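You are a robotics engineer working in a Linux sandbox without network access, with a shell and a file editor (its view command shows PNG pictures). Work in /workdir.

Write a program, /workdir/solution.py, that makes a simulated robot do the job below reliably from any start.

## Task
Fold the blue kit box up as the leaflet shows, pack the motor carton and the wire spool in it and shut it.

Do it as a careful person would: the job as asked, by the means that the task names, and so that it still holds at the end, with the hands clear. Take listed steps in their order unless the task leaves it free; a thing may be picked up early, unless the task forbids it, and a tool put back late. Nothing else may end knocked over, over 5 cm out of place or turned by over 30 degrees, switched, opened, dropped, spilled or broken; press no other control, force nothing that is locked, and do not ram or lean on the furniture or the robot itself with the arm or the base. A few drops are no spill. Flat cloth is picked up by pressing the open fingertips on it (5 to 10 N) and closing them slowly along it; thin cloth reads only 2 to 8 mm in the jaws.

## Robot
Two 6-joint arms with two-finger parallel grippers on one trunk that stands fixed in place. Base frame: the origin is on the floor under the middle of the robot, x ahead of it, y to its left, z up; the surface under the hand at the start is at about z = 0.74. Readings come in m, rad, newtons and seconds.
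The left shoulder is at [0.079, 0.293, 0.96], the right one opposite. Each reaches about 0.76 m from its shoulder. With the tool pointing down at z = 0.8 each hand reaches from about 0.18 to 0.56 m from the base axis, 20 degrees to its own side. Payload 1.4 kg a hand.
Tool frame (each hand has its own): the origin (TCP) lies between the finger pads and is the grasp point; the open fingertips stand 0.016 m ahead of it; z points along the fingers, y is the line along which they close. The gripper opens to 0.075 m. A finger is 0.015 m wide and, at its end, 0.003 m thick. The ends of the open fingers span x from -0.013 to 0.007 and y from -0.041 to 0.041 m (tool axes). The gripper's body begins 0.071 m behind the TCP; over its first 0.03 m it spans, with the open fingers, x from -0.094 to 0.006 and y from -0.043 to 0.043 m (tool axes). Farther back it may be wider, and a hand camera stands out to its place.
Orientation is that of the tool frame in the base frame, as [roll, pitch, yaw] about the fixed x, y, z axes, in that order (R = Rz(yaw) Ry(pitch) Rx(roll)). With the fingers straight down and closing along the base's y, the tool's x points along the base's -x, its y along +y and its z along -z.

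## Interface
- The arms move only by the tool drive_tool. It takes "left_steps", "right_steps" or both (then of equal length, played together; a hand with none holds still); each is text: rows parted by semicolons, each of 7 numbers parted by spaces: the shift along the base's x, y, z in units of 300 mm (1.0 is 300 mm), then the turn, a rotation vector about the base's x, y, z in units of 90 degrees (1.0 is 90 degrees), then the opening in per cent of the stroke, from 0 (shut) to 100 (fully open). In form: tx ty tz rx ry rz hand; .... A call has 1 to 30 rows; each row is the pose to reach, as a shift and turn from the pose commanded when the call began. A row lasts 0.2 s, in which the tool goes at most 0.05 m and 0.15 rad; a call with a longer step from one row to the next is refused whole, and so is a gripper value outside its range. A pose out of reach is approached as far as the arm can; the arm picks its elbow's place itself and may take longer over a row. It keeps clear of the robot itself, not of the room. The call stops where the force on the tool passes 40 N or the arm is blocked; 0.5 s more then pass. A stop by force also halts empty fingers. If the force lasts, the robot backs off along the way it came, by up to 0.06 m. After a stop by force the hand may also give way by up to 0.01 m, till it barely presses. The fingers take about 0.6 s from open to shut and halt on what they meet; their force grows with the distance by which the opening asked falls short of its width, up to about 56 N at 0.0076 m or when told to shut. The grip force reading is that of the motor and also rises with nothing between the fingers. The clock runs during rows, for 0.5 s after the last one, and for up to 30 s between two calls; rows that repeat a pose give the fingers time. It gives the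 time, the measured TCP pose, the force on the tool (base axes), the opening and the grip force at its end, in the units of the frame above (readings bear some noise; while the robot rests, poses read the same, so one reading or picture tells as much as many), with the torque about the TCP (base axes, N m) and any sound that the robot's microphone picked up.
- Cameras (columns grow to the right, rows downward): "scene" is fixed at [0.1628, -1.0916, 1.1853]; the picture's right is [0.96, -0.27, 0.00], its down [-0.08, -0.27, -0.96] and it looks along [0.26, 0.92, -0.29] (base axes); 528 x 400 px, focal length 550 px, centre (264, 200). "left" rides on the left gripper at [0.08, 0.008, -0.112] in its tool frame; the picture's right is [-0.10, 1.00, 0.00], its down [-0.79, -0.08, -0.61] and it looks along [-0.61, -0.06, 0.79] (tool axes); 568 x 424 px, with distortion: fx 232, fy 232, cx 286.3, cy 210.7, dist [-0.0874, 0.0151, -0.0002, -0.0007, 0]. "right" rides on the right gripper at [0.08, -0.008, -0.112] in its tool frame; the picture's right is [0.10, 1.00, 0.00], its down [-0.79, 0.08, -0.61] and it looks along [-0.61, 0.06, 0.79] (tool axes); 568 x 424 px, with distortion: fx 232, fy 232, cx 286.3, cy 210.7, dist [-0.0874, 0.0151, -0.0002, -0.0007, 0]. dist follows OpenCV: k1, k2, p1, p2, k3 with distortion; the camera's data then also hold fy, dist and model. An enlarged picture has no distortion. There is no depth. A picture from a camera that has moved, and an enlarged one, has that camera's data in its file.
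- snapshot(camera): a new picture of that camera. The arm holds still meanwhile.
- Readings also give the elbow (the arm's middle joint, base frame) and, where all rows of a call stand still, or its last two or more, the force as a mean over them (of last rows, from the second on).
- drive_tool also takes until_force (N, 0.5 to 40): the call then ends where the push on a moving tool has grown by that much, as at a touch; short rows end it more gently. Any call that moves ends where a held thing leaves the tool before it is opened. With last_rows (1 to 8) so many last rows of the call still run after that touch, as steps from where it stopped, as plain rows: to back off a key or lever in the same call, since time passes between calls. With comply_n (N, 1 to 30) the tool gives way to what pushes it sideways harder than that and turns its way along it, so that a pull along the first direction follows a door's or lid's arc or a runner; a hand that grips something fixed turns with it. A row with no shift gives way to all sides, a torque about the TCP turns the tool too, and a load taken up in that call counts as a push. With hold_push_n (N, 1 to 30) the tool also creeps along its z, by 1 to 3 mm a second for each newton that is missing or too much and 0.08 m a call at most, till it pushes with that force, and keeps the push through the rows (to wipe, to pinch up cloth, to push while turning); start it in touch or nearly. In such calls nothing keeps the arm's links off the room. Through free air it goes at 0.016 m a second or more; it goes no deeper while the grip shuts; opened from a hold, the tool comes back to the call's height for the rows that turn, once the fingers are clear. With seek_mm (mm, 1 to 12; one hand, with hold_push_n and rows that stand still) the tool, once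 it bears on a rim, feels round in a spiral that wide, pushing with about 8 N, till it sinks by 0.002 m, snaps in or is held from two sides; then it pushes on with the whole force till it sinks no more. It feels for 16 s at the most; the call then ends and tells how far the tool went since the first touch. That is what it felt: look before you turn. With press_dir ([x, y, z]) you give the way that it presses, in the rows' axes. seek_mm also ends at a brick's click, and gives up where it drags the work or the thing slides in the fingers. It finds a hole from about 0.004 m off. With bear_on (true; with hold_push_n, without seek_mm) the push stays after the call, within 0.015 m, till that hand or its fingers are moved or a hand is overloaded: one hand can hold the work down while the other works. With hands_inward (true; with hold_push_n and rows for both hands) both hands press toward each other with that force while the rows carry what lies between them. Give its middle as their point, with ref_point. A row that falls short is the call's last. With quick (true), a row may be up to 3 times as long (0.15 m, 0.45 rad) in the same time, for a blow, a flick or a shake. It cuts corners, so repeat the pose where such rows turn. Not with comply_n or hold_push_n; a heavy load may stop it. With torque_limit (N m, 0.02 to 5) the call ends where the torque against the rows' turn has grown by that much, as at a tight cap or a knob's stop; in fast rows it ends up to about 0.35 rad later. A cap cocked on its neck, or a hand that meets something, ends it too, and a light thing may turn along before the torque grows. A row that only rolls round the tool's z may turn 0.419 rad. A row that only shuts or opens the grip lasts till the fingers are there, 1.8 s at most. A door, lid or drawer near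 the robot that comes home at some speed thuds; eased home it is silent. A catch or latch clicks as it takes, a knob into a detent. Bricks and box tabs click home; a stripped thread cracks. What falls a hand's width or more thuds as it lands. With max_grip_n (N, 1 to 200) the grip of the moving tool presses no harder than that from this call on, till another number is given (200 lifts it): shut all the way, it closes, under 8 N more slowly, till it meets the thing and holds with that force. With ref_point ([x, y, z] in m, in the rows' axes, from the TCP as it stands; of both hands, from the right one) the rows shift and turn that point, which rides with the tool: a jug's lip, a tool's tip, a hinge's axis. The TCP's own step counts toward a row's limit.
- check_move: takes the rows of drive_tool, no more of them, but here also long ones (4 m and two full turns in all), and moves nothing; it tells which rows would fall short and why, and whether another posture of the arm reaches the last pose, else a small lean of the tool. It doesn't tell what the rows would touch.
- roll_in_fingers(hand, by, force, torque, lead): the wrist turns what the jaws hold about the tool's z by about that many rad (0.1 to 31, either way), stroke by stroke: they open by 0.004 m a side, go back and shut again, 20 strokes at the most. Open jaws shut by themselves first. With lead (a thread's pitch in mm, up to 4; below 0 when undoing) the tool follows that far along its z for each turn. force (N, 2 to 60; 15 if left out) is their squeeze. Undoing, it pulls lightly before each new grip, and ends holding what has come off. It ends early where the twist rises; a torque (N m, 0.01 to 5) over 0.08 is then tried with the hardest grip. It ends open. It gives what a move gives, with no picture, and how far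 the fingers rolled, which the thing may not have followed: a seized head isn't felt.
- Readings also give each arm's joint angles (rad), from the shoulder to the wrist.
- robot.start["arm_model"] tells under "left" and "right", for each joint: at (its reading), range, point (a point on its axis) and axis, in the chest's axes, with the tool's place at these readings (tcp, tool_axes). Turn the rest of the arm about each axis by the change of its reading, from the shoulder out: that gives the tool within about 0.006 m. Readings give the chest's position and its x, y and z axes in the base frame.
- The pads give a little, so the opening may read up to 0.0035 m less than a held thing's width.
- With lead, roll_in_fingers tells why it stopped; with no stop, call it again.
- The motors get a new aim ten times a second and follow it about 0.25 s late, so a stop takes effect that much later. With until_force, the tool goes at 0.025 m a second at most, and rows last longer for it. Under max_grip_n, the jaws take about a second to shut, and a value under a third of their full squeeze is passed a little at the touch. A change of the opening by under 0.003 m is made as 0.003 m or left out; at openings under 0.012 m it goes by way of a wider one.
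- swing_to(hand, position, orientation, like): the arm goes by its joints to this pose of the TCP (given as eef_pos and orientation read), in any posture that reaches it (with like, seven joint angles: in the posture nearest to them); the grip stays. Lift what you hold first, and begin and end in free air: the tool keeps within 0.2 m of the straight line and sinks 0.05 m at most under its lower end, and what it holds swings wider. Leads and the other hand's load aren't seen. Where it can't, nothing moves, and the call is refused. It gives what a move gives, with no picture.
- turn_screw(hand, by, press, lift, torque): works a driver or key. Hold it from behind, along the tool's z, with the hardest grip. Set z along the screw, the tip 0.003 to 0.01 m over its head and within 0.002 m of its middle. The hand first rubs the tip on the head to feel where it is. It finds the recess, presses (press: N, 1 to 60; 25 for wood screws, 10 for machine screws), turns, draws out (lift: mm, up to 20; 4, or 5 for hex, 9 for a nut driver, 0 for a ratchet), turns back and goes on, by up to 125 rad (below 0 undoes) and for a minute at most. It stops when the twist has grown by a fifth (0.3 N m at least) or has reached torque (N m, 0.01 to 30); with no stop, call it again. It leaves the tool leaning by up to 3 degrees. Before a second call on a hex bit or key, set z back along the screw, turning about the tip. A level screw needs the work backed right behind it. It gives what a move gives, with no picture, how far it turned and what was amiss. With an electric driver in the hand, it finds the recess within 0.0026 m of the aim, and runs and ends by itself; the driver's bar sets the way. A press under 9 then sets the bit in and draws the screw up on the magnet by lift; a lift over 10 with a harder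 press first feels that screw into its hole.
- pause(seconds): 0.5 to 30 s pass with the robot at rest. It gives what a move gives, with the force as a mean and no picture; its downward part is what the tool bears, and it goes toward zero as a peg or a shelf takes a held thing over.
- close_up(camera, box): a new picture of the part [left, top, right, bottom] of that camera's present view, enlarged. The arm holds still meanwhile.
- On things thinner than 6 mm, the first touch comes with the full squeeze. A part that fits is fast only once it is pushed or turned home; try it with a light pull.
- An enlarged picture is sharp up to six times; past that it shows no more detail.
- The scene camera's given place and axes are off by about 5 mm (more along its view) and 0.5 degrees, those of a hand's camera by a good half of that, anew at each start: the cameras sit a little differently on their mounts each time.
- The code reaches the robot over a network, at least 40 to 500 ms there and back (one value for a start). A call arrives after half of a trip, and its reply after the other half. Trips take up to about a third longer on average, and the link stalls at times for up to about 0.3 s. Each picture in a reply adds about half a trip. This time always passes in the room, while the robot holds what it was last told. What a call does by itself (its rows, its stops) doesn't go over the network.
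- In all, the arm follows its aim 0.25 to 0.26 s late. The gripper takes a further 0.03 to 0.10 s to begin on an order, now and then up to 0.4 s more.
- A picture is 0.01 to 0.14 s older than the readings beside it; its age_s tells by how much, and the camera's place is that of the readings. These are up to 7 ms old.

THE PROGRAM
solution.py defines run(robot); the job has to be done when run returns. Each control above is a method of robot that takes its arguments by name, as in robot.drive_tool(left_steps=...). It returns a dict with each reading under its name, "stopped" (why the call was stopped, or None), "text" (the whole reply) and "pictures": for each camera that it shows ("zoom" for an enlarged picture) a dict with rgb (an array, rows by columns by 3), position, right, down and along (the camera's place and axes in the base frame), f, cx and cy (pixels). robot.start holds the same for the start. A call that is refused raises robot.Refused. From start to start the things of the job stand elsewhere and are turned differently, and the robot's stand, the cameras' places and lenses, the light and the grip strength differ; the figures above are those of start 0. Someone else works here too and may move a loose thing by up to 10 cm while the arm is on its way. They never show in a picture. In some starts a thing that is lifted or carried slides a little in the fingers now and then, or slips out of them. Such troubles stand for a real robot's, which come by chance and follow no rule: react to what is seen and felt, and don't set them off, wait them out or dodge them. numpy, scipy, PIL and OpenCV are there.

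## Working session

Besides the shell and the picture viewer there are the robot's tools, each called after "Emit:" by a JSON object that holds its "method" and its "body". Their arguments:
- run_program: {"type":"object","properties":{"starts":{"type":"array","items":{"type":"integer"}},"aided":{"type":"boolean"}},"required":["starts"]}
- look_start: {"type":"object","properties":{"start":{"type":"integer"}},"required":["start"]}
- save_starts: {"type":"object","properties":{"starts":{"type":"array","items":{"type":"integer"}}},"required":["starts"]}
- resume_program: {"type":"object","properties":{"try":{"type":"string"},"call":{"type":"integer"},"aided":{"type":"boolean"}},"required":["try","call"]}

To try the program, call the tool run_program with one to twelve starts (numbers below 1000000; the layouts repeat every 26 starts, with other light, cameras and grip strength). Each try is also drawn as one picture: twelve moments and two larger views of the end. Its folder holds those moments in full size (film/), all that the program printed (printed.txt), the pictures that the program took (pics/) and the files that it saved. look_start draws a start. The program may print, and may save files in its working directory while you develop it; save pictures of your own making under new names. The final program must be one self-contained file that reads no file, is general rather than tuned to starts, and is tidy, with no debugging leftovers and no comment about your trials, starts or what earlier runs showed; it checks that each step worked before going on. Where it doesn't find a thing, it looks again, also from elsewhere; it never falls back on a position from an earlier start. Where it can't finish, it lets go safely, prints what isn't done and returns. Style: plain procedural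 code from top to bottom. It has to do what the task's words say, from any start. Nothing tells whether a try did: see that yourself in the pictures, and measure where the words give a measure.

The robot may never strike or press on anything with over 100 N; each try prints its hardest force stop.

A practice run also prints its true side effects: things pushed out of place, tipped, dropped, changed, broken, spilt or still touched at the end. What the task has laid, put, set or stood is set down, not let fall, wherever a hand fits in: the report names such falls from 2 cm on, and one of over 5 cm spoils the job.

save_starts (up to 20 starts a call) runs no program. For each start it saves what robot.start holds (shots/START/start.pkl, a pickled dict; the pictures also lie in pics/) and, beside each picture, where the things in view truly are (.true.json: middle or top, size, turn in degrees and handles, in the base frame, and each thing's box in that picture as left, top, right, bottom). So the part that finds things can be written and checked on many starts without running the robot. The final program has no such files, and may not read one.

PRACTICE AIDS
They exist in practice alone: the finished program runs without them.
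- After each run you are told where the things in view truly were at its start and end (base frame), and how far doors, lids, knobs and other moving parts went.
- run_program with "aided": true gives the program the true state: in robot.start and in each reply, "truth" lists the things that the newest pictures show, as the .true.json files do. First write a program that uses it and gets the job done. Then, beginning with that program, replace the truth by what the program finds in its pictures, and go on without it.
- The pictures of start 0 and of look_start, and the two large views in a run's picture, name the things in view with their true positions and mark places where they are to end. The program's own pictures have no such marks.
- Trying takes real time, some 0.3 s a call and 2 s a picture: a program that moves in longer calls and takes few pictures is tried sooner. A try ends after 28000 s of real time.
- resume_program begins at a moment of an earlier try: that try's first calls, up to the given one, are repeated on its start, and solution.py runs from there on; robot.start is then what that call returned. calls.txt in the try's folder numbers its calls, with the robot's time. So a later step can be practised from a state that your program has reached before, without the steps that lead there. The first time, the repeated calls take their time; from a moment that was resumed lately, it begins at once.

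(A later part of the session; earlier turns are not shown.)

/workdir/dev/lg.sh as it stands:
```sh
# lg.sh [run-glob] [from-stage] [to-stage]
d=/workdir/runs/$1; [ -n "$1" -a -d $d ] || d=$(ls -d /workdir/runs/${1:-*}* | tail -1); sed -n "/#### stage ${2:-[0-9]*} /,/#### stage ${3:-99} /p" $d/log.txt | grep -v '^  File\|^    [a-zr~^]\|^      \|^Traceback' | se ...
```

```bash
cd /workdir; ls; ls dev | head -80; wc -l src/*.py; sh dev/lg.sh 110_start1026 3 6 | head -120
```

```text
dev
pics
runs
shots
solution.py
src
start0
__pycache__
ang.py
b.sh
bench.py
cal1.py
cal2.py
cal3.py
coll.py
drift.py
dry.py
e1.py
e10.py
e11.py
e12.py
e13.py
e14.py
e15.py
e16.py
e17.py
e18.py
e19.py
e2.py
e20.py
e21.py
e22.py
e23.py
e24.py
e25.py
e26.py
e27.py
e28.py
e29.py
e3.py
e30.py
e31.py
e32.py
e33.py
e34.py
e35.py
e36.py
e37.py
e38.py
e39.py
e4.py
e40.py
e41.py
e42.py
e43.py
e44.py
e45.py
e46.py
e47.py
e48.py
e49.py
e5.py
e6.py
e7.py
e8.py
e9.py
ed.py
elb.py
final_v1.py
final_v2.py
fitcoll.py
fitk.py
harness.py
kin.py
lg.sh
lib0.py
lib1.py
lk.py
load.py
lstat.py
mk.sh
mont.py
off.py
pc.py
r1.py
r2.py
s5.sh
  203 src/a_head.py
  277 src/b_arm.py
  300 src/c_see.py
  261 src/d_moves.py
  581 src/e_steps.py
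 1622 total
#### stage 3 lay the blank straight call 60 top -0.0 time 71.4 real 42
 61 r travel -69 -82 106 > -69 -84 106  
LOOK 62 r 305/0.87 ok [393.1 89.3 2. ] err [-0.9 2.3 0. ] cpu0.2
 63 r travel -77 -387 150 > -74 -383 146 box(1,-2,-0,t0) 
 64 l travel -55 108 78 > -50 105 82 box(1,-2,-0,t0) 
 65 l -55 108 11 > -53 107 12 F0,-1,1 g0 box(1,-2,-0,t0) 
 66 l -55 108 3 > -56 108 6 F-1,0,11 g0 box(1,-2,-0,t0) 
 67 r travel -55 -108 78 > -57 -109 77 box(1,-2,-0,t0) 
 68 r -55 -108 11 > -55 -107 14 F1,-0,1 g0 box(1,-2,-0,t0) 
 69 r -55 -108 11 > -55 -107 11 b0,-1,-3 F-0,1,1 g0 box(1,-2,-0,t0) 
 70 r -55 -108 3 > -57 -110 5 b0,-1,-3 F-1,-0,9 g0 box(1,-2,-0,t0) 
 71 l -54 93 3 > -56 106 6 F-2,5,11 g0 box(1,-2,-0,t0) 
 71 r -55 -123 3 > -56 -112 5 b0,-1,-3 F-0,4,10 g0 box(1,-2,-0,t0) 
 72 l -53 79 3 > -56 94 6 F-0,4,10 g0 box(2,-13,1,t0) 
 72 r -55 -137 3 > -53 -124 5 b0,-1,-3 F-1,4,10 g0 box(2,-13,1,t0) 
 73 l -52 64 3 > -55 77 6 F-2,6,10 g0 box(4,-28,1,t0) 
 73 r -54 -152 3 > -50 -140 5 b0,-1,-3 F0,5,9 g0 box(4,-28,1,t0) 
 74 l -51 49 3 > -54 59 6 F-2,6,10 g0 box(5,-46,2,t0) 
 74 r -54 -167 3 > -48 -158 5 b0,-1,-3 F2,6,10 g0 box(5,-46,2,t0) 
 75 l -50 34 3 > -54 41 6 F-2,5,9 g0 box(5,-63,2,t0) 
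 75 r -54 -181 3 > -49 -176 5 b0,-1,-3 F2,6,10 g0 box(5,-63,2,t0) 
 76 l -49 20 3 > -52 27 6 F-2,5,14 g0 box(6,-76,1,t0) 
 76 r -54 -196 3 > -48 -189 5 b0,-1,-3 F0,8,10 g0 box(6,-76,1,t0) 
 77 l -48 20 3 > -52 26 6 F-0,4,10 g0 box(6,-78,1,t0) 
 77 r -54 -196 3 > -49 -190 5 b0,-1,-3 F2,5,11 g0 box(6,-78,1,t0) 
 78 l -48 20 3 > -52 27 6 F-3,5,10 g0 box(6,-78,1,t0) 
 78 r -55 -196 3 > -49 -190 5 b0,-1,-3 F-1,3,11 g0 box(6,-78,1,t0) 
 79 l -47 20 3 > -52 27 6 F-2,5,9 g0 box(6,-78,1,t0) 
 79 r -55 -195 3 > -49 -190 5 b0,-1,-3 F1,2,11 g0 box(6,-78,1,t0) 
 80 l -47 20 3 > -52 26 6 F-3,5,11 g0 box(6,-78,1,t0) 
 80 r -55 -195 3 > -49 -190 5 b0,-1,-3 F1,4,10 g0 box(6,-78,1,t0) 
 81 l -47 20 3 > -52 27 6 F-2,3,10 g0 box(6,-78,1,t0) 
 81 r -55 -195 3 > -49 -191 5 b0,-1,-3 F3,3,10 g0 box(6,-78,1,t0) 
 82 l -52 27 76 > -53 28 72 F-2,2,-2 g0 box(6,-78,1,t0) 
 82 r -49 -191 75 > -52 -191 71 F-1,-1,-1 g0 box(6,-78,1,t0) 
 83 l travel -70 300 150 > -71 298 146 box(2,12,3,t0) 
 84 r travel -66 -85 106 > -66 -84 105 box(2,12,3,t0) 
LOOK 85 r 306/0.87 ok [402.9 14.2 3.4] err [0.9 2.2 0.4] cpu0.2
#### stage 4 calibrate the hands call 85 top -0.0 time 102.8 real 64
 86 r travel -49 -19 109 > -49 -18 110 box(-1,-2,-0,t0) 
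LOOK 87 r 314/0.71 ok [402.9 13.8 3.7] err [0. 0. 0.] cpu0.2
 88 r travel -52 24 105 > -52 23 103  
LOOK 89 r 339/0.88 ok [403.1 13.8 3.8] err [0. 0. 0.] cpu0.1
 90 r travel -31 -78 91 > -32 -78 91  
LOOK 91 r 256/0.85 ok [403.1 14.5 4.1] err [0. 0. 0.] cpu0.1
 92 r travel 15 -114 65 > 15 -113 64  
LOOK 93 r 327/0.83 ok [402.7 13.8 4. ] err [0. 0. 0.] cpu0.2
 94 r travel 7 -73 107 > 7 -74 105  
LOOK 95 r 297/0.81 ok [402.8 13.9 4. ] err [0. 0. 0.] cpu0.1
 96 r travel 22 -86 98 > 21 -84 98  
LOOK 97 r 421/0.85 ok [403.1 14. 4. ] err [0. 0. 0.] cpu0.2
 98 r travel -61 -28 98 > -59 -28 100  
LOOK 99 r 404/0.86 ok [403.1 14.2 4.1] err [0. 0. 0.] cpu0.2
 100 r travel -71 31 86 > -73 34 87  
LOOK 101 r 288/0.76 ok [403.3 14.4 4. ] err [0. 0. 0.] cpu0.2
 102 r travel -95 -308 150 > -92 -307 149  
 103 l travel -46 25 109 > -43 24 111  
LOOK 104 l 299/0.71 ok [401.8 15. 4.1] err [0. 0. 0.] cpu0.1
 105 l travel -55 -17 105 > -54 -14 103  
LOOK 106 l 325/0.80 ok [401.3 15.2 4.2] err [0. 0. 0.] cpu0.1
 107 l travel -19 82 91 > -20 81 92  
LOOK 108 l 253/0.86 ok [401.8 15. 4.1] err [0. 0. 0.] cpu0.2
 109 l travel 31 110 65 > 32 109 66  
LOOK 110 l 367/0.80 ok [401.5 15.1 4.1] err [0. 0. 0.] cpu0.2
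 111 l travel 17 72 107 > 19 74 106  
LOOK 112 l 266/0.77 ok [401. 15.2 4.1] err [0. 0. 0.] cpu0.1
 113 l travel 34 82 98 > 34 80 99  
LOOK 114 l 349/0.78 ok [401.2 15.1 4.1] err [0. 0. 0.] cpu0.1
 115 l travel -56 36 98 > -55 37 99  
LOOK 116 l 388/0.83 ok [401.3 15.3 4.1] err [0. 0. 0.] cpu0.2
 117 l travel -75 -21 86 > -75 -22 87  
LOOK 118 l 294/0.75 ok [401. 15.8 4.1] err [0. 0. 0.] cpu0.1
 119 l travel -50 289 150 > -47 286 148  
#### stage 5 fold the right side up call 119 top -0.0 time 153.3 real 93
 120 l travel -60 89 106 > -55 90 108  
LOOK 121 l 309/0.84 ok [400.4 15.2 4. ] err [-0.6 -0.7 -0.1] sR -0/-0 sL 3/-0 cpu1.8
 122 l travel -50 289 150 > -50 285 151  
 123 l travel -55 108 78 > -54 110 78  
 124 l -55 108 11 > -54 108 14 F-1,1,1 g0  
 125 l -55 108 11 > -56 108 10 b-1,-0,-3 F0,0,-0 g0  
 126 l -55 108 3 > -59 111 4 b-1,-0,-3 F-1,1,10 g0  
 127 r travel -55 -108 78 > -57 -111 81  
 128 r -55 -108 11 > -53 -109 16 F-1,-0,1 g0  
 129 r -55 -108 11 > -53 -109 10 b-2,1,-4 F-1,0,0 g0  
 130 r -55 -108 3 > -57 -110 3 b-2,1,-4 F-1,-2,11 g0  
 131 l -52 99 3 > -59 109 3 b-1,-0,-3 F-2,4,12 g0  
 131 r -60 -117 3 > -57 -112 3 b-2,1,-4 F1,1,9 g0  
 132 l -49 96 3 > -58 109 3 b-1,-0,-3 F-2,5,13 g0  
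 132 r -64 -119 3 > -59 -113 3 b-2,1,-4 F0,2,9 g0  
 133 l -49 96 3 > -59 108 3 b-1,-0,-3 F-6,5,13 g0  
 133 r -64 -119 3 > -59 -113 3 b-2,1,-4 F1,2,10 g0  
 134 l -49 96 3 > -58 108 4 b-1,-0,-3 F-3,5,12 g0  
 134 r -64 -119 3 > -59 -113 3 b-2,1,-4 F3,3,8 g0  
 135 l -58 108 74 > -60 111 68 F1,1,-2 g0  
 135 r -59 -113 73 > -60 -113 68 F-0,1,-1 g0  
 136 r travel -70 -300 150 > -69 -297 147 box(1,16,4,t0) 
 137 l travel -66 85 106 > -67 85 104 box(1,16,4,t0) 
LOOK 138 l 323/0.81 ok [400.6 15.5 4.1] err [-0.4 -0.3 -0.1] sR -0/-0 sL 2/-0 cpu1.8
 139 l travel -50 289 150 > -49 287 148  
 140 l travel -55 108 78 > -58 107 80  
 141 l -55 108 11 > -55 106 14 F-1,-0,1 g0  
 142 l -55 108 11 > -57 108 11 b0,2,-3 F-1,-0,2 g0  
 143 l -55 108 3 > -60 111 3 b0,2,-3 F-1,1,11 g0  
 144 r travel -55 -108 78 > -56 -109 80  
 145 r -55 -108 11 > -55 -106 16 F0,0,2 g0  
 146 r -55 -108 11 > -55 -107 10 b-0,-1,-4 F-0,1,1 g0  
 147 r -55 -108 3 > -58 -109 3 b-0,-1,-4 F-1,-0,9 g0  
 148 l -52 98 3 > -60 109 3 b0,2,-3 F-2,4,13 g0  
 148 r -60 -118 3 > -58 -111 3 b-0,-1,-4 F1,4,9 g0  
 149 l -49 96 3 > -59 109 3 b0,2,-3 F-4,4,14 g0  
 149 r -64 -119 3 > -59 -112 3 b-0,-1,-4 F-1,2,9 g0  
 150 l -49 96 3 > -59 109 4 b0,2,-3 F-3,5,12 g0  
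 150 r -64 -119 3 > -60 -112 3 b-0,-1,-4 F-0,2,10 g0  
 151 l -49 96 3 > -59 109 4 b0,2,-3 F-4,4,12 g0  
 151 r -64 -119 3 > -60 -112 3 b-0,-1,-4 F2,4,10 g0  
 152 l -59 109 74 > -61 111 71 F-3,2,-1 g0  
 152 r -60 -112 73 > -60 -110 70 F-0,-0,-1 g0  
 153 r travel -70 -300 150 > -73 -297 148 box(1,15,4,t0) 
 154 l travel -66 85 106 > -67 85 104 box(1,15,4,t0) 
LOOK 155 l 322/0.82 ok [400.9 15.4 4. ] err [-0.1 0.6 -0.1] sR -0/-0 sL 3/-0 cpu1.9
```

```bash
cd /workdir; cat src/d_moves.py
```

```text
# ---------------------------------------------------------------- handling

SHOULDERS = {LEFT: np.array([60, 300]), RIGHT: np.array([60, -300])}
WALL_GRIP = np.array([-73.4, 10, 15]), upright(-90), 0


def outward(hand, point):
    """The heading and the distance of a point, in base axes, from this hand's shoulder."""
    x, y = point[:2] - SHOULDERS[hand]
    return np.degrees(np.arctan2(y, x)), np.hypot(x, y)


def over_table(hand, point, height, wedge=None, gap=0, lean=0):
    """A pose over a point in base axes, leaning as far as the reach demands; `wedge` may be turned half round."""
    heading, distance = outward(hand, np.array(point))
    wedge = heading if wedge is None else heading + wrap(2 * (wedge - heading)) / 2
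    axes = upright(wedge, max(lean, (distance - 410) * 0.17), heading)
    return to_box((np.array([*point[:2], TABLE + height]), axes, gap))


def viewpoint(aim, wedge, lean, towards, distance=280):
    """The pose from which the camera sees a point just clear of the fingers; all is given in base axes."""
    axes = upright(wedge, lean, towards)
    return to_box((aim + axes @ ([-80, 0, 128] - distance * np.array([-0.45, 0, 0.89])), axes, 0))


def is_seen(hand, *unknown, aim=(0, 0, 0), **options):
    """Look at the box from above, and from other places if that fails."""
    rotation, origin = box_frame()
    for wedge, lean, distance in ((0, 20, 280), (-45, 25, 300), (30, 20, 340)):
        travel(hand, viewpoint(origin + rotation @ aim + 50 * hand * V, wedge * hand, lean, -60 * hand, distance))
        if look(hand, *unknown, **options):
            return True
    return False


def inspect(hand, *unknown, **options):
    """Find the box; a panel that shows from nowhere keeps the angle that it should have."""
    if not (is_seen(hand, *unknown, **options) or unknown and is_seen(hand, **options)):
        raise Unfinished("the box is not to be seen")


def hold_down(hand, point, axes=None, force=12):
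    """Keep the box in place with one hand, and find it with the other; False if it has been moved meanwhile."""
    press(hand, point, box_frame()[0].T @ upright(0, 22, -72 * hand) if axes is None else axes, force)
    inspect(-hand)
    return length(fingertip(hand)[0] - point) < 18


def withdraw(hand):
    rise(hand)
    park(hand)


def holds_card(hand):
    return 1 < jaw_gap(hand) < 6


def scoop(hand, name, along, toward, width):
    """Slide the lower finger under a panel whose edge stands a little off the table, and pinch it."""
    def pinch(radius, gap):
        return on_panel(name, 32, along, radius, toward, 25, gap, others={"front": 0, "top": 0})

    def low(radius, height):
        away = PANELS[name].away
        return shifted(pinch(0, 45), 23.7 * (Z * cos(32) - away * sin(32)) + radius * away + (height - 1.5) * Z)

    travel(hand, low(width + 35, 60))
    move(hand, low(width + 22, 20))
    move(hand, low(width + 16, 0), step=5)
    move(hand, low(width + 16, 5.5))
    settle(hand, low(17, 5), 3, (1, 1, 0), step=6)
    relax(hand)
    normal = Z * cos(32) - PANELS[name].away * sin(32)
    move(hand, *(shifted(pinch(14, gap), gap / 2 * normal) for gap in (34, 22, 10, 0)), dwell=0.6)
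    return holds_card(hand)


def grasp(hand, pose, gap=40, distance=70, force=200):
    """Come along the fingers with open jaws, and shut them at a pose."""
    pose = shifted(pose, gap=gap)
    travel(hand, backed(pose, distance))
    settle(hand, pose, 3)
    set_jaws(hand, 0, 1, max_grip_n=force)


def let_go(hand, gap=24, distance=70):
    """Take the load off the fingers, open them and back away."""
    relax(hand)
    pose = shifted(fingertip(hand), gap=S.arm[hand].command[2])
    move(hand, pose)
    set_jaws(hand, gap, 0.4, max_grip_n=200)
    move(hand, backed(shifted(pose, gap=gap), distance))


def steps(first, last, step=7.5):
    return np.linspace(first, last, int(abs(last - first) / step) + 2)[1:]


def overfold(hand, name, pose_at, first, last, rest, sink=0, parting_push=None):
    """Swing a pinched panel too far, wait until its crease has set, and let it go where it should rest."""
    move(hand, *(shifted(pose_at(angle), -sink * Z) for angle in steps(first, last)), dwell=4)
    move(hand, *(pose_at(angle) for angle in steps(last, rest)))
    if parting_push is not None:
        relax(hand)
        push(hand, shifted(fingertip(hand), gap=0), parting_push)
    let_go(hand)
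    S.angles[name] = rest


def carried(pose, place, share=1):
    """A pose that is fixed to the box, when that has gone a share of the way to a place in base axes."""
    return to_box(to_base(pose, S.state[-3:] + share * (np.array(place) - S.state[-3:])))


def pitched(pose, angle):
    """A pose that is fixed to the box, when that is tipped forward over its front edge."""
    return shifted(swung(pose, turn(V, -angle), -77 * U), -angle / 6 * Z)


def is_at(place, distance, angle):
    return length(S.state[-3:-1] - place[:2]) < distance and abs(S.state[-1] - place[2]) < angle


def note_slide(distance):
    S.state[-3:-1] += distance * box_frame()[0][:2, 0]


def drag_blank(place):
    """Drag the flat blank with a fingertip on each of its sides."""
    spots = {hand: (np.array([-55, 108 * hand, CARD]), np.eye(3), 0) for hand in HAND}
    axes = {hand: over_table(hand, to_base(spots[hand])[0], 0, lean=10)[1] for hand in HAND}
    for hand in HAND:
        press(hand, spots[hand][0], axes[hand], 7)
    way = place - S.state[-3:]
    count = int(max(length(way[:2]) / 10, abs(way[2]) / 5)) + 1
    for share in np.minimum(1, np.arange(1, count + 3) / count):
        there = S.state[-3:] + way * [min(1, 1.5 * share), min(1, 1.5 * share), share]
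        poses = {hand: [(carried(spots[hand], there)[0], axes[hand], 0)] for hand in HAND}
        for hand, arm in S.arm.items():
            ahead = poses[hand][0][0] - fingertip(hand)[0]
            wanted = box_frame()[0] @ np.r_[4.5 * ahead[:2] / max(10, length(ahead[:2])), -7]
            arm.push += 0.35 * (wanted - arm.push)  # a quicker change makes a sliding finger swing to and fro
        move_together(poses, step=8)
    for hand in HAND:
        relax(hand)
    move_together({hand: [shifted(fingertip(hand), height * Z, 0) for height in (2, 70)] for hand in HAND})
    S.state[-3:] = place


def carry_by_side(place, pitch=0):
    """Take the box to a place by its raised right side, and tip it forward on the way."""
    def pose_at(angle, part):
        return pitched(on_panel("right side", angle, -10, 16, U, 12), part * pitch)

    angle = S.angles["right side"]
    grasp(RIGHT, pose_at(angle, 0))
    if holds_card(RIGHT):
        relax(RIGHT)
        way = ((0.37, 0), (0.67, 0.1), (0.74, 0.3), (0.74, 0.5), (0.74, 0.7), (0.81, 0.85), (1, 1))
        poses = [carried(pose_at(angle + share * (95 - angle), part), place, share) for part, share in way]
        move(RIGHT, *poses)
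        correct(RIGHT, poses[-1], (1, 1, 0))
        S.state[-3:] = place
        move(RIGHT, pose_at(95, 1), dwell=2)
        move(RIGHT, *(pose_at(95, part) for part in (0.55, 0.25, 0)))
    let_go(RIGHT, 40)


def holds_wall():
    return 7 < jaw_gap(RIGHT) < 13


def take_box(place):
    """Grip the locked front wall, slide the box to a place and hold it there; a hard grip would lever the tabs out."""
    grasp(RIGHT, WALL_GRIP, distance=85, force=20)
    if not holds_wall():
        return False
    relax(RIGHT)
    move(RIGHT, shifted(WALL_GRIP, 2 * Z))
    settle(RIGHT, shifted(carried(WALL_GRIP, place), 2 * Z), 4, (1, 1, 0), step=20)
    S.state[-3:] = place
    move(RIGHT, shifted(WALL_GRIP, -14 * Z))
    return holds_wall()


def station(hand, place, *unknown, distance=22, angle=8):
    """Find the box with this hand's camera, and bring it to a place if it is not there."""
    for _ in range(6):
        inspect(hand, *unknown)
        if is_at(place, distance, angle):
            return
        for other in HAND:
            park(other)
        if "front" in S.locked:
            take_box(place)
            let_go(RIGHT, 40, 85)
        elif S.angles["right side"] > 40:
            carry_by_side(place)
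        else:
            drag_blank(place)
        park(-hand)
    raise Unfinished("the box does not come within reach")


def locate(name):
    """Find an item, first where it was seen last and then all over its side of the table."""
    hand = ITEMS[name].hand
    spots = [(x, y * hand) for x, y in ((430, 260), (430, 130), (430, 390), (530, 230), (330, 260), (480, 0))]
    for spot in [S.items[name][:2]] + spots if name in S.items else spots:
        travel(hand, backed(over_table(hand, spot, 0, gap=STROKE), 150))
        place = find_item(hand, name, spot, 170)
        if place is not None:
            S.items[name] = place
            return
    raise Unfinished(f"the {name} is not to be seen")


def holds_item(name):
    return abs(jaw_gap(ITEMS[name].hand) - ITEMS[name].width) < 7


def pick(name):
    """Take an item from the table, after a last look from right above it."""
    hand = ITEMS[name].hand
    locate(name)
    for _ in range(4):
        expected = S.items[name]
        wedge = expected[2] if name == "carton" else None
        travel(hand, backed(over_table(hand, expected, 5, wedge, STROKE), 125))
        place = find_item(hand, name, expected, 120)
        if place is None:
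            locate(name)
            continue
        S.items[name] = place
        if length(place[:2] - expected[:2]) < 15:
            pose = over_table(hand, place, 5, place[2] if name == "carton" else None, STROKE)
            settle(hand, backed(pose, 40), 3)
            move(hand, pose, step=15)
            if fingertip(hand)[0][2] < 15:
                set_jaws(hand, 0, 1, max_grip_n=20)
                if holds_item(name):
                    return True
            let_go(hand, STROKE)
    return False


def put(name, *way):
    """Carry the held item along a way and set it down at the last pose; False if it slipped out."""
    hand = ITEMS[name].hand
    relax(hand)
    for pose in [shifted(fingertip(hand), 14 * Z, 0), *way[:-1]]:
        settle(hand, pose, 4, step=22)
        if not holds_item(name):
            break
    else:
        move(hand, way[-1], step=10)
    held = holds_item(name)
    S.items[name] = to_base(fingertip(hand))[0]
    let_go(hand, min(STROKE, ITEMS[name].width + 20), 90)
    return held
```

```bash
cd /workdir; cat src/b_arm.py; sed -n 1,200p src/e_steps.py
```

```text
# ---------------------------------------------------------------- the arms

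# Errors of one arm: joint zeros (6), camera shift and turn (6), base shift and turn (6), sag of four joints (4).
ERROR_MEAN = np.r_[np.zeros(15), np.radians([0, -0.8, 0]), 0.001, 0.0005, 0.010, 0.014]
ERROR_SPREAD = np.r_[np.radians([0.8, 0.8, 1.0, 1.7, 1.7, 2.6]), 2.3, 2.3, 2.6, np.radians([0.3, 0.25, 0.2]),
                     7, 3, 2, np.radians([0.35, 0.4, 0.2]), 0.0004, 0.002, 0.004, 0.005]
ERRORS = {LEFT: slice(0, 22), RIGHT: slice(22, 44)}
BACKLASH = 0.0017
LEAST_ELBOW = 0.6  # a straighter arm moves in jerks
GIVE = np.array([0.0125, 0.0135, 0.013, 0.11, 0.114, 0.1]) / 1000  # radians for each newton millimetre


def reading(hand, name):
    return np.array(S.reply[f"{HAND[hand]}_{name}"])


def joints(hand):
    return reading(hand, "joint angles")[JOINTS]


def jaw_gap(hand):
    return 1000 * float(reading(hand, "finger_gap"))


def read_pose(hand):
    return 1000 * reading(hand, "eef_pos"), Rotation.from_euler("xyz", reading(hand, "orientation")).as_matrix()


def camera_frame(picture):
    axes = np.column_stack([picture["right"], picture["down"], picture["along"]])
    return Rotation.from_matrix(axes).as_matrix(), 1000 * np.array(picture["position"])


def begin(robot):
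    """Set up the knowledge from the robot's first reply."""
    S.robot, S.reply, S.arm = robot, robot.start, {}
    chest, chest_axes = np.array(S.reply["chest position"]), np.array(S.reply["chest axes"]).T
    for hand, word in HAND.items():
        model = S.reply["arm_model"][word]
        position, axes = read_pose(hand)
        camera_axes, camera = camera_frame(S.reply["pictures"][word])
        joint_axes = np.array(model["axis"])[JOINTS] @ chest_axes.T
        S.arm[hand] = SimpleNamespace(
            at=np.array(model["at"])[JOINTS], limits=np.array(model["range"])[JOINTS].T + [[0.025], [-0.025]],
            points=1000 * (np.array(model["point"])[JOINTS] @ chest_axes.T + chest),
            axes=joint_axes / length(joint_axes)[:, None], tcp=position, tool=axes,
            camera=axes.T @ (camera - position), camera_axes=axes.T @ camera_axes,
            command=(position, axes, STROKE), bias=np.zeros(3), push=np.zeros(3), play=0.0, adrift=False,
            most_card=500, balance=np.ones(3, "f4"))
        S.arm[hand].limits[0, 2] = LEAST_ELBOW
    S.state = np.r_[ERROR_MEAN, ERROR_MEAN, 420, 0, 0]
    S.covariance = np.diag(np.r_[ERROR_SPREAD, ERROR_SPREAD, 0, 0, 0] ** 2)
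    S.angles = {name: 0.0 for name in PANELS}
    S.locked, S.items, S.clicks, S.tilt = {"base"}, {}, 0, 0.0


def forward(hand, q):
    """The TCP, the tool axes, and the points and axes of the joints for these joint angles."""
    arm = S.arm[hand]
    rotation, shift, points, axes = np.eye(3), np.zeros(3), [], []
    for point, axis, change in zip(arm.points, arm.axes, q - arm.at):
        points.append(rotation @ point + shift)
        axes.append(rotation @ axis)
        rotation = rotation @ from_rotvec(axis * change)
        shift = points[-1] - rotation @ point
    return rotation @ arm.tcp + shift, rotation @ arm.tool, np.array(points), np.array(axes)


def inverse(hand, position, axes, q=None):
    """Joint angles for a TCP pose, and how far they stay from their limits; out of reach, the tool's turn gives way."""
    arm = S.arm[hand]
    if q is None:
        out = position - arm.points[0]
        heading = np.arctan2(out[1], out[0])
        roll = np.radians(wrap(np.degrees(np.arctan2(-axes[1, 0], -axes[0, 0]) - heading)))
        q = np.array([-heading * hand, 0.6, 1.5, 0.8, 1.57, np.clip(roll * hand, -1.8, 1.8)])
    for _ in range(40):
        now, now_axes, points, joint_axes = forward(hand, q)
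        error = np.r_[position - now, 60 * to_rotvec(axes @ now_axes.T)]
        jacobian = np.vstack([np.cross(joint_axes, now - points).T, 60 * joint_axes.T])
        for _ in range(2):
            change = jacobian.T @ np.linalg.solve(jacobian @ jacobian.T + 10 * np.eye(6), error)
            jacobian[:, ((q <= arm.limits[0]) & (change < 0)) | ((q >= arm.limits[1]) & (change > 0))] = 0
        if np.abs(change).max() < 1e-4:
            break
        q = np.clip(q + change * min(1, 0.4 / np.abs(change).max()), *arm.limits)
    return q, np.min([q - arm.limits[0], arm.limits[1] - q]) - length(error) / 60


def pose_error(hand, q, errors):
    """The shift and the turn that lead from the tool's read pose to its true one."""
    arm = S.arm[hand]
    position, axes, points, joint_axes = forward(hand, q)
    centres = np.array([points[1:3].mean(0), points[2:4].mean(0), points[4], points[5] + 40 * axes[:, 2]])
    weights = np.outer([0.0118, 0.0098, 0.0059, 0.0069], -Z)
    load = [joint_axes[j] @ np.cross(centres[j - 1:] - points[j], weights[j - 1:]).sum(0) for j in range(1, 5)]
    bent, bent_axes = forward(hand, q + errors[:6] + np.r_[arm.play, errors[18:] * load, 0])[:2]
    tilt = from_rotvec(errors[15:18])
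    return tilt @ (bent - arm.points[0]) + arm.points[0] + errors[12:15] - position, tilt @ bent_axes @ axes.T


def fingertip(hand):
    """The true pose of a hand."""
    position, axes = read_pose(hand)
    shift, rotation = pose_error(hand, joints(hand), S.state[ERRORS[hand]])
    return to_box((position + shift + rotation @ axes @ TIP, rotation @ axes, jaw_gap(hand)))


def motor_pose(hand, pose, q=None):
    """The TCP pose to command so that the hand truly takes this pose, and the joint angles there."""
    tip, axes, gap = to_base(pose)
    shift, rotation = np.zeros(3), np.eye(3)
    for _ in range(2):
        q = inverse(hand, tip - axes @ TIP - shift, rotation.T @ axes, q)[0]
        shift, rotation = pose_error(hand, q, S.state[ERRORS[hand]])
    return (tip - axes @ TIP - shift, rotation.T @ axes, gap), q


def pushing(hand, target, q):
    """The TCP pose to command so that the soft joints give the fingertip its wanted push at the target."""
    if not S.arm[hand].push.any():
        return target
    position, axes, points, joint_axes = forward(hand, q)
    torques = np.cross(joint_axes, position + axes @ TIP - points) @ S.arm[hand].push
    return (*forward(hand, q + GIVE * torques)[:2], target[2])


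def between(start, end, step, angle):
    """Poses that lead from one to another in equal steps, of at most this length and turn."""
    rotvec = to_rotvec(end[1] @ start[1].T)
    count = int(max(length(end[0] - start[0]) / step, length(rotvec) / angle)) + 1
    return [(start[0] + (end[0] - start[0]) * t, from_rotvec(rotvec * t) @ start[1], start[2] + (end[2] - start[2]) * t)
            for t in np.arange(1, count + 1) / count]


def make_rows(hand, targets, step):
    """Short steps from the commanded pose through the targets, each of them within the arm's reach."""
    q, rows = joints(hand), [S.arm[hand].command]
    for target in targets:
        for position, axes, gap in between(rows[-1], target, step, 0.135):
            q = inverse(hand, position, axes, q)[0]
            rows += between(rows[-1], (*forward(hand, q)[:2], gap), max(step + 2, 45), 0.145)
    return rows[1:]


def row_text(start, row):
    numbers = np.r_[(row[0] - start[0]) / 300, to_rotvec(row[1] @ start[1].T) / (np.pi / 2),
                    np.clip(100 * row[2] / STROKE, 0, 100)]
    return " ".join(f"{number:.5f}" for number in numbers)


def drive(targets, step=30, dwell=0, **options):
    """Run hands through TCP poses, given as {hand: [pose, ...]}; False if the motion was cut short."""
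    rows = {hand: make_rows(hand, poses, step) for hand, poses in targets.items()}
    count = max(len(part) for part in rows.values()) + round(dwell / 0.2)
    for first in range(0, count, 30):
        before = {hand: (arm.command, joints(hand)[0]) for hand, arm in S.arm.items()}
        steps = {}
        for hand, part in rows.items():
            chunk = [part[min(i, len(part) - 1)] for i in range(first, min(first + 30, count))]
            steps[HAND[hand] + "_steps"] = ";".join(row_text(S.arm[hand].command, row) for row in chunk)
            S.arm[hand].command = chunk[-1]
        S.reply = S.robot.drive_tool(**steps, **options)
        S.clicks += sum(line.count("click") for line in S.reply["text"].splitlines() if line.startswith("heard"))
        complete = True
        for hand, arm in S.arm.items():
            arm.play = np.clip(arm.play - joints(hand)[0] + before[hand][1], -BACKLASH, BACKLASH)
            arm.adrift |= bool(S.reply["stopped"]) or "out of reach" in S.reply["text"]
            short = f"{HAND[hand]} hand out of reach" in S.reply["text"]
            if S.reply["stopped"] or short and length(read_pose(hand)[0] - arm.command[0]) > 10:
                arm.command, complete = (*read_pose(hand), arm.command[2]), False
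        if not complete:
            # A stop takes the push off both hands, so a hand that holds the work down has to press again.
            idle = {hand: [before[hand][0]] for hand in HAND if hand not in rows}
            for _ in range(3 if idle else 0):
                if S.reply["stopped"]:
                    drive({**idle, **{hand: [S.arm[hand].command] for hand in rows}})
            return False
    return True


def move_together(paths, **options):
    targets = {}
    for hand, poses in paths.items():
        q, targets[hand] = joints(hand), []
        for pose in poses:
            target, q = motor_pose(hand, pose, q)
            targets[hand].append(shifted(pushing(hand, target, q), S.arm[hand].bias))
    return drive(targets, **options)


def move(hand, *poses, **options):
    return move_together({hand: poses}, **options)


def correct(hand, pose, axes=(1, 1, 1), gain=0.9, limit=20):
    """Lead the hand's commands by what it trails behind this pose; gives the error that was found."""
    arm = S.arm[hand]
    error = (pose[0] - fingertip(hand)[0]) * axes
    arm.bias = arm.bias + gain * box_frame()[0] @ error
    arm.bias *= limit / max(limit, length(arm.bias))
    return length(error)


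def relax(hand):
    S.arm[hand].bias, S.arm[hand].push = np.zeros(3), np.zeros(3)


def push(hand, pose, force, **options):
    """Bear with a force, in newtons along the box's axes, on what the fingertips meet at a pose."""
    S.arm[hand].push = box_frame()[0] @ force
    return move(hand, pose, **{"step": 12, **options})


def settle(hand, pose, within=2.0, axes=(1, 1, 1), limit=20, **options):
    """Move to a pose and correct for the soft joints until the hand is there."""
    for _ in range(4):
        move(hand, pose, **options)
        if length((pose[0] - fingertip(hand)[0]) * axes) < within:
            return True
        correct(hand, pose, axes, limit=limit)
    return False


def travel(hand, pose, **options):
    """Go through free air by the joints, so that the wrist turns the way it can."""
    arm = S.arm[hand]
    relax(hand)
    target, goal = motor_pose(hand, pose)
    start, height = joints(hand), read_pose(hand)[0][2]
    way = []
    for t in np.linspace(0, 1, int(np.abs(goal - start).max() / 0.35) + 2)[1:-1]:
        position, axes = forward(hand, start + (goal - start) * t)[:2]
        way.append((np.r_[position[:2], height + (target[0][2] - height) * t], axes, pose[2]))
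    if not drive({hand: way + [target]}, step=40, **options):
        return False
    if arm.adrift or length(read_pose(hand)[0] - arm.command[0]) > 8:
        # After a call that was cut short, the commanded pose is known only roughly; this sets it anew.
        position, axes, _ = arm.command
        with suppress(S.robot.Refused):
            S.reply = S.robot.swing_to(hand=HAND[hand], position=(position / 1000).tolist(),
                                       orientation=Rotation.from_matrix(axes).as_euler("xyz").tolist(),
                                       like=reading(hand, "joint angles").tolist())
            arm.adrift = False
    return True


def set_jaws(hand, gap, dwell=0.6, **options):
    return drive({hand: [shifted(S.arm[hand].command, gap=gap)]}, dwell=dwell, **options)


def wait(hand, seconds):
    drive({hand: [S.arm[hand].command]}, dwell=seconds)


def park(hand):
    if length(read_pose(hand)[0] - [330, 300 * hand, 905]) > 25:
        travel(hand, to_box((np.array([330, 300 * hand, 890]), upright(0), 0)))


def press(hand, point, axes, force):
    """Come down on a point with the shut fingertips, and bear on it."""
    pose = (np.array(point, float), axes, 0)
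    travel(hand, shifted(pose, 75 * Z))
    settle(hand, shifted(pose, 8 * Z), 3)
    push(hand, pose, -force * Z)


def rise(hand, height=85):
    """Take the load off a hand, then lift it straight up."""
    relax(hand)
    pose = shifted(fingertip(hand), gap=S.arm[hand].command[2])
    for _ in range(2):
        if move(hand, shifted(pose, 4 * Z), shifted(pose, max(10, height - pose[0][2]) * Z), step=20):
            return


# ---------------------------------------------------------------- the steps

# Places of the box, as x, y and heading, at which the arms can reach what each step needs.
LENGTHWISE = 400, 0, 0
CROSSWISE = 412, -20, 88
LID_TO_LEFT_ARM = 430, -55, 103
LID_AWAY = 420, -60, 55


def find_blank():
    for hand in HAND:
        park(hand)
    found = 0
    for hand in HAND:
        for x, y, wedge in ((440, 50, 0), (440, -30, -50), (480, 120, 20), (400, -100, 0)):
            travel(hand, viewpoint(np.array([x, y * hand, TABLE]), wedge * hand, 20, -45 * hand, 340))
            if look(hand, moved=3 if found else 60, tipped=0, distance=190, angle=70):
                found += 1
                if found % 2 == 0:
                    break
        park(hand)
    return found >= 3


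def set_aside(name):
    """Move an item out of the way of the blank, close over the table."""
    hand, spot = ITEMS[name].hand, ITEMS[name].aside
    locate(name)
    if length(S.items[name][:2] - spot) > 45 and pick(name):
        put(name, over_table(hand, spot, 19), over_table(hand, spot, 3))
        locate(name)
    park(hand)
    return length(S.items[name][:2] - spot) <= 45


def lay_straight():
    station(RIGHT, LENGTHWISE)
    return True


def calibrate():
    """Look at the blank in many postures, which tells how each arm departs from its readings."""
    views = ((0, 15, -45), (55, 25, -20), (10, 45, -90), (-60, 45, -110), (-140, 30, -45), (-100, 20, -90),
             (-90, 40, 10), (-20, 35, 40))
    found = {}
    for hand in (RIGHT, LEFT):
        found[hand] = 0
        for wedge, lean, towards in views:
            travel(hand, viewpoint(box_frame()[1] + 20 * U, wedge * hand, lean, towards * hand))
            found[hand] += look(hand, moved=0.1, tipped=0)
        park(hand)
    return min(found.values()) >= 5


def lever_blank():
    """With the left side held down, catch the right edge on a finger pad and flick it up, so that it stays raised."""
    def finger(v, z):
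        axes = upright(0, 10, 90)
        return np.array([-20, v, z]) + 38.7 * axes[:, 1], axes, STROKE

    travel(RIGHT, finger(-155, 45))
    move(RIGHT, finger(-145, -6), step=8)
    move(RIGHT, finger(-110, -4), step=4)
    arc = [finger(86.5 - 216.5 * cos(a) + 20 * cos(a / 2), 4 + 216.5 * sin(a) - 20 * sin(a / 2))
           for a in (10, 21, 33, 42)]
    move(RIGHT, *arc, *arc[-1:] * 5, *arc[-2::-1], finger(-150, 45), step=145, quick=True)
    move(RIGHT, finger(-150, 90))
    inspect(RIGHT, tipped=4)
    return S.tilt > 1.2


def side_pose(side, angle):
    return on_panel(HAND[side] + " side", angle, 5, 16, U, 25)


def take_side(side):
    name = HAND[side] + " side"
    if S.angles[name] < 40:
        return 32 * scoop(side, name, 5, U, 43)
    grasp(side, side_pose(side, S.angles[name]))
    return S.angles[name] * holds_card(side)


def fold_right_side():
    """Fold the right side up; lifting the blank by it first also starts the left side's crease."""
    station(LEFT, LENGTHWISE, "left side", "right side", distance=13, angle=5)
    if not hold_down(LEFT, (-10, 104, CARD), force=14):
        return False
    if S.angles["right side"] < 10 and not any(lever_blank() for _ in range(4)):
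        return False
    if not take_side(RIGHT):
        return False

    def lifted(tilt, angle):
        return shifted(side_pose(RIGHT, angle), 173 * np.array([0, 1 - cos(tilt), sin(tilt)]))

    move(RIGHT, *(lifted(*pair) for pair in ((10, 40), (20, 50), (30, 60), (38, 72))), dwell=2)
    withdraw(LEFT)
    move(RIGHT, *(lifted(*pair) for pair in ((24, 70), (12, 75), (0, 80))))
    overfold(RIGHT, "right side", lambda angle: side_pose(RIGHT, angle), 80, 112, 64, 7)
    S.angles["left side"] = 11
    park(RIGHT)
    inspect(LEFT, "right side", "left side")
    return S.angles["right side"] > 50 and S.angles["left side"] > 5


def fold_left_side():
    park(LEFT)
    station(RIGHT, LENGTHWISE, "left side")
    if not hold_down(RIGHT, (10, -40, CARD)):
        return False
    angle = take_side(LEFT)
    if not angle:
        return False
    overfold(LEFT, "left side", lambda angle: side_pose(LEFT, angle), angle, 105, 60, 4)
    park(LEFT)
    rise(RIGHT)
    inspect(RIGHT, "left side")
    return S.angles["left side"] > 48


def square_side(side):
    """Push a side far over with a fingertip from outside, so that it springs back to upright."""
    def finger(angle, radius=35):
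        clear = 1.5 + 3 * sin(angle)
        v, z = 86.5 + radius * cos(angle) + clear * sin(angle), 1.5 + radius * sin(angle) - clear * cos(angle)
        return np.array([0, side * v, z]), upright(0, 12, -90 * side), 0

    name, inward = HAND[side] + " side", np.array([0, -side * sin(145), cos(145)])
    park(side)
    station(-side, LENGTHWISE, name)
    if not hold_down(-side, (10, -40 * side, CARD)):
        return False
    travel(side, shifted(finger(90), (0, 42 * side, 50)))
    move(side, shifted(finger(90), (0, 38 * side, -10)))
    move(side, finger(80, 28), *(finger(angle) for angle in steps(80, 125, 15)), step=12)
    push(side, finger(135), 5 * inward)
    push(side, finger(143), 16.5 * inward, dwell=4)
    relax(side)
    move(side, finger(130, 38), finger(110, 42), finger(95, 52), finger(80, 90), step=12)
    park(side)
    rise(-side)
    S.angles.update({name: 85, HAND[side] + " front ear": -9, HAND[side] + " back ear": -9})
    inspect(-side)
    return S.angles[name] > 79


def roll_flap(hand, name, along, radius, toward, first, last, flip=False, slant=90, **options):
    """Pinch an ear or a wing with the fingers along its crease, and fold it by rolling the wrist."""
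    def pose_at(angle):
        return on_panel(name, angle, along, radius, toward, slant, flip=flip)

    first = max(first, S.angles[name])
    grasp(hand, (pose_at(S.angles[name])[0], pose_at(first)[1], 0), 40 + (first - S.angles[name]) / 2.5, 75)
    if not holds_card(hand):
        return False
    overfold(hand, name, pose_at, first, last, 0.58 * last, **options)
    return True


def fold_front_ear(side):
    name = HAND[side] + " front ear"
    station(-side, LENGTHWISE, name)
    if not hold_down(-side, (70, -45 * side, CARD)):
        return False
    if not roll_flap(side, name, 106 * side, 35, -side * V, 36, 160, slant=100):
        return False
    inspect(side, name)
    withdraw(-side)
    return S.angles[name] > 80


def turn_crosswise():
    """Turn the box by its right side; tipping it forward meanwhile starts the front wall's crease."""
    park(LEFT)
    inspect(RIGHT, "front")
    carry_by_side(CROSSWISE, 27)
    S.angles["front"] = 10
    inspect(RIGHT, "front", moved=20)
    return S.angles["front"] > 6


def crease_front_wall():
    """Raise the front wall by the inner wall's edge, then fold the inner wall over."""
    def pose_at(front, inner):
        return on_panel("inner", inner - 8, 10, 14, -V, 28, others={"front": front, "top": 8})

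    station(LEFT, CROSSWISE, "front")
    if not hold_down(LEFT, (55, 0, CARD), upright(-80, 45, -165)):
        return False
    if S.angles["front"] + S.angles["inner"] < 40:
        scoop(RIGHT, "inner", 10, -V, 44.5)
    else:
        grasp(RIGHT, pose_at(S.angles["front"], S.angles["top"] + S.angles["inner"]))
    if not holds_card(RIGHT):
        return False
    relax(RIGHT)
    move(RIGHT, *(shifted(pose_at(angle, 12), angle / 7 * U) for angle in (30, 50, 70, 90, 98)), dwell=3)
    move(RIGHT, pose_at(80, 10), pose_at(58, 10), shifted(pose_at(40, 45), -5 * Z),
         shifted(pose_at(22, 80), (-4, 0, -10)))
```

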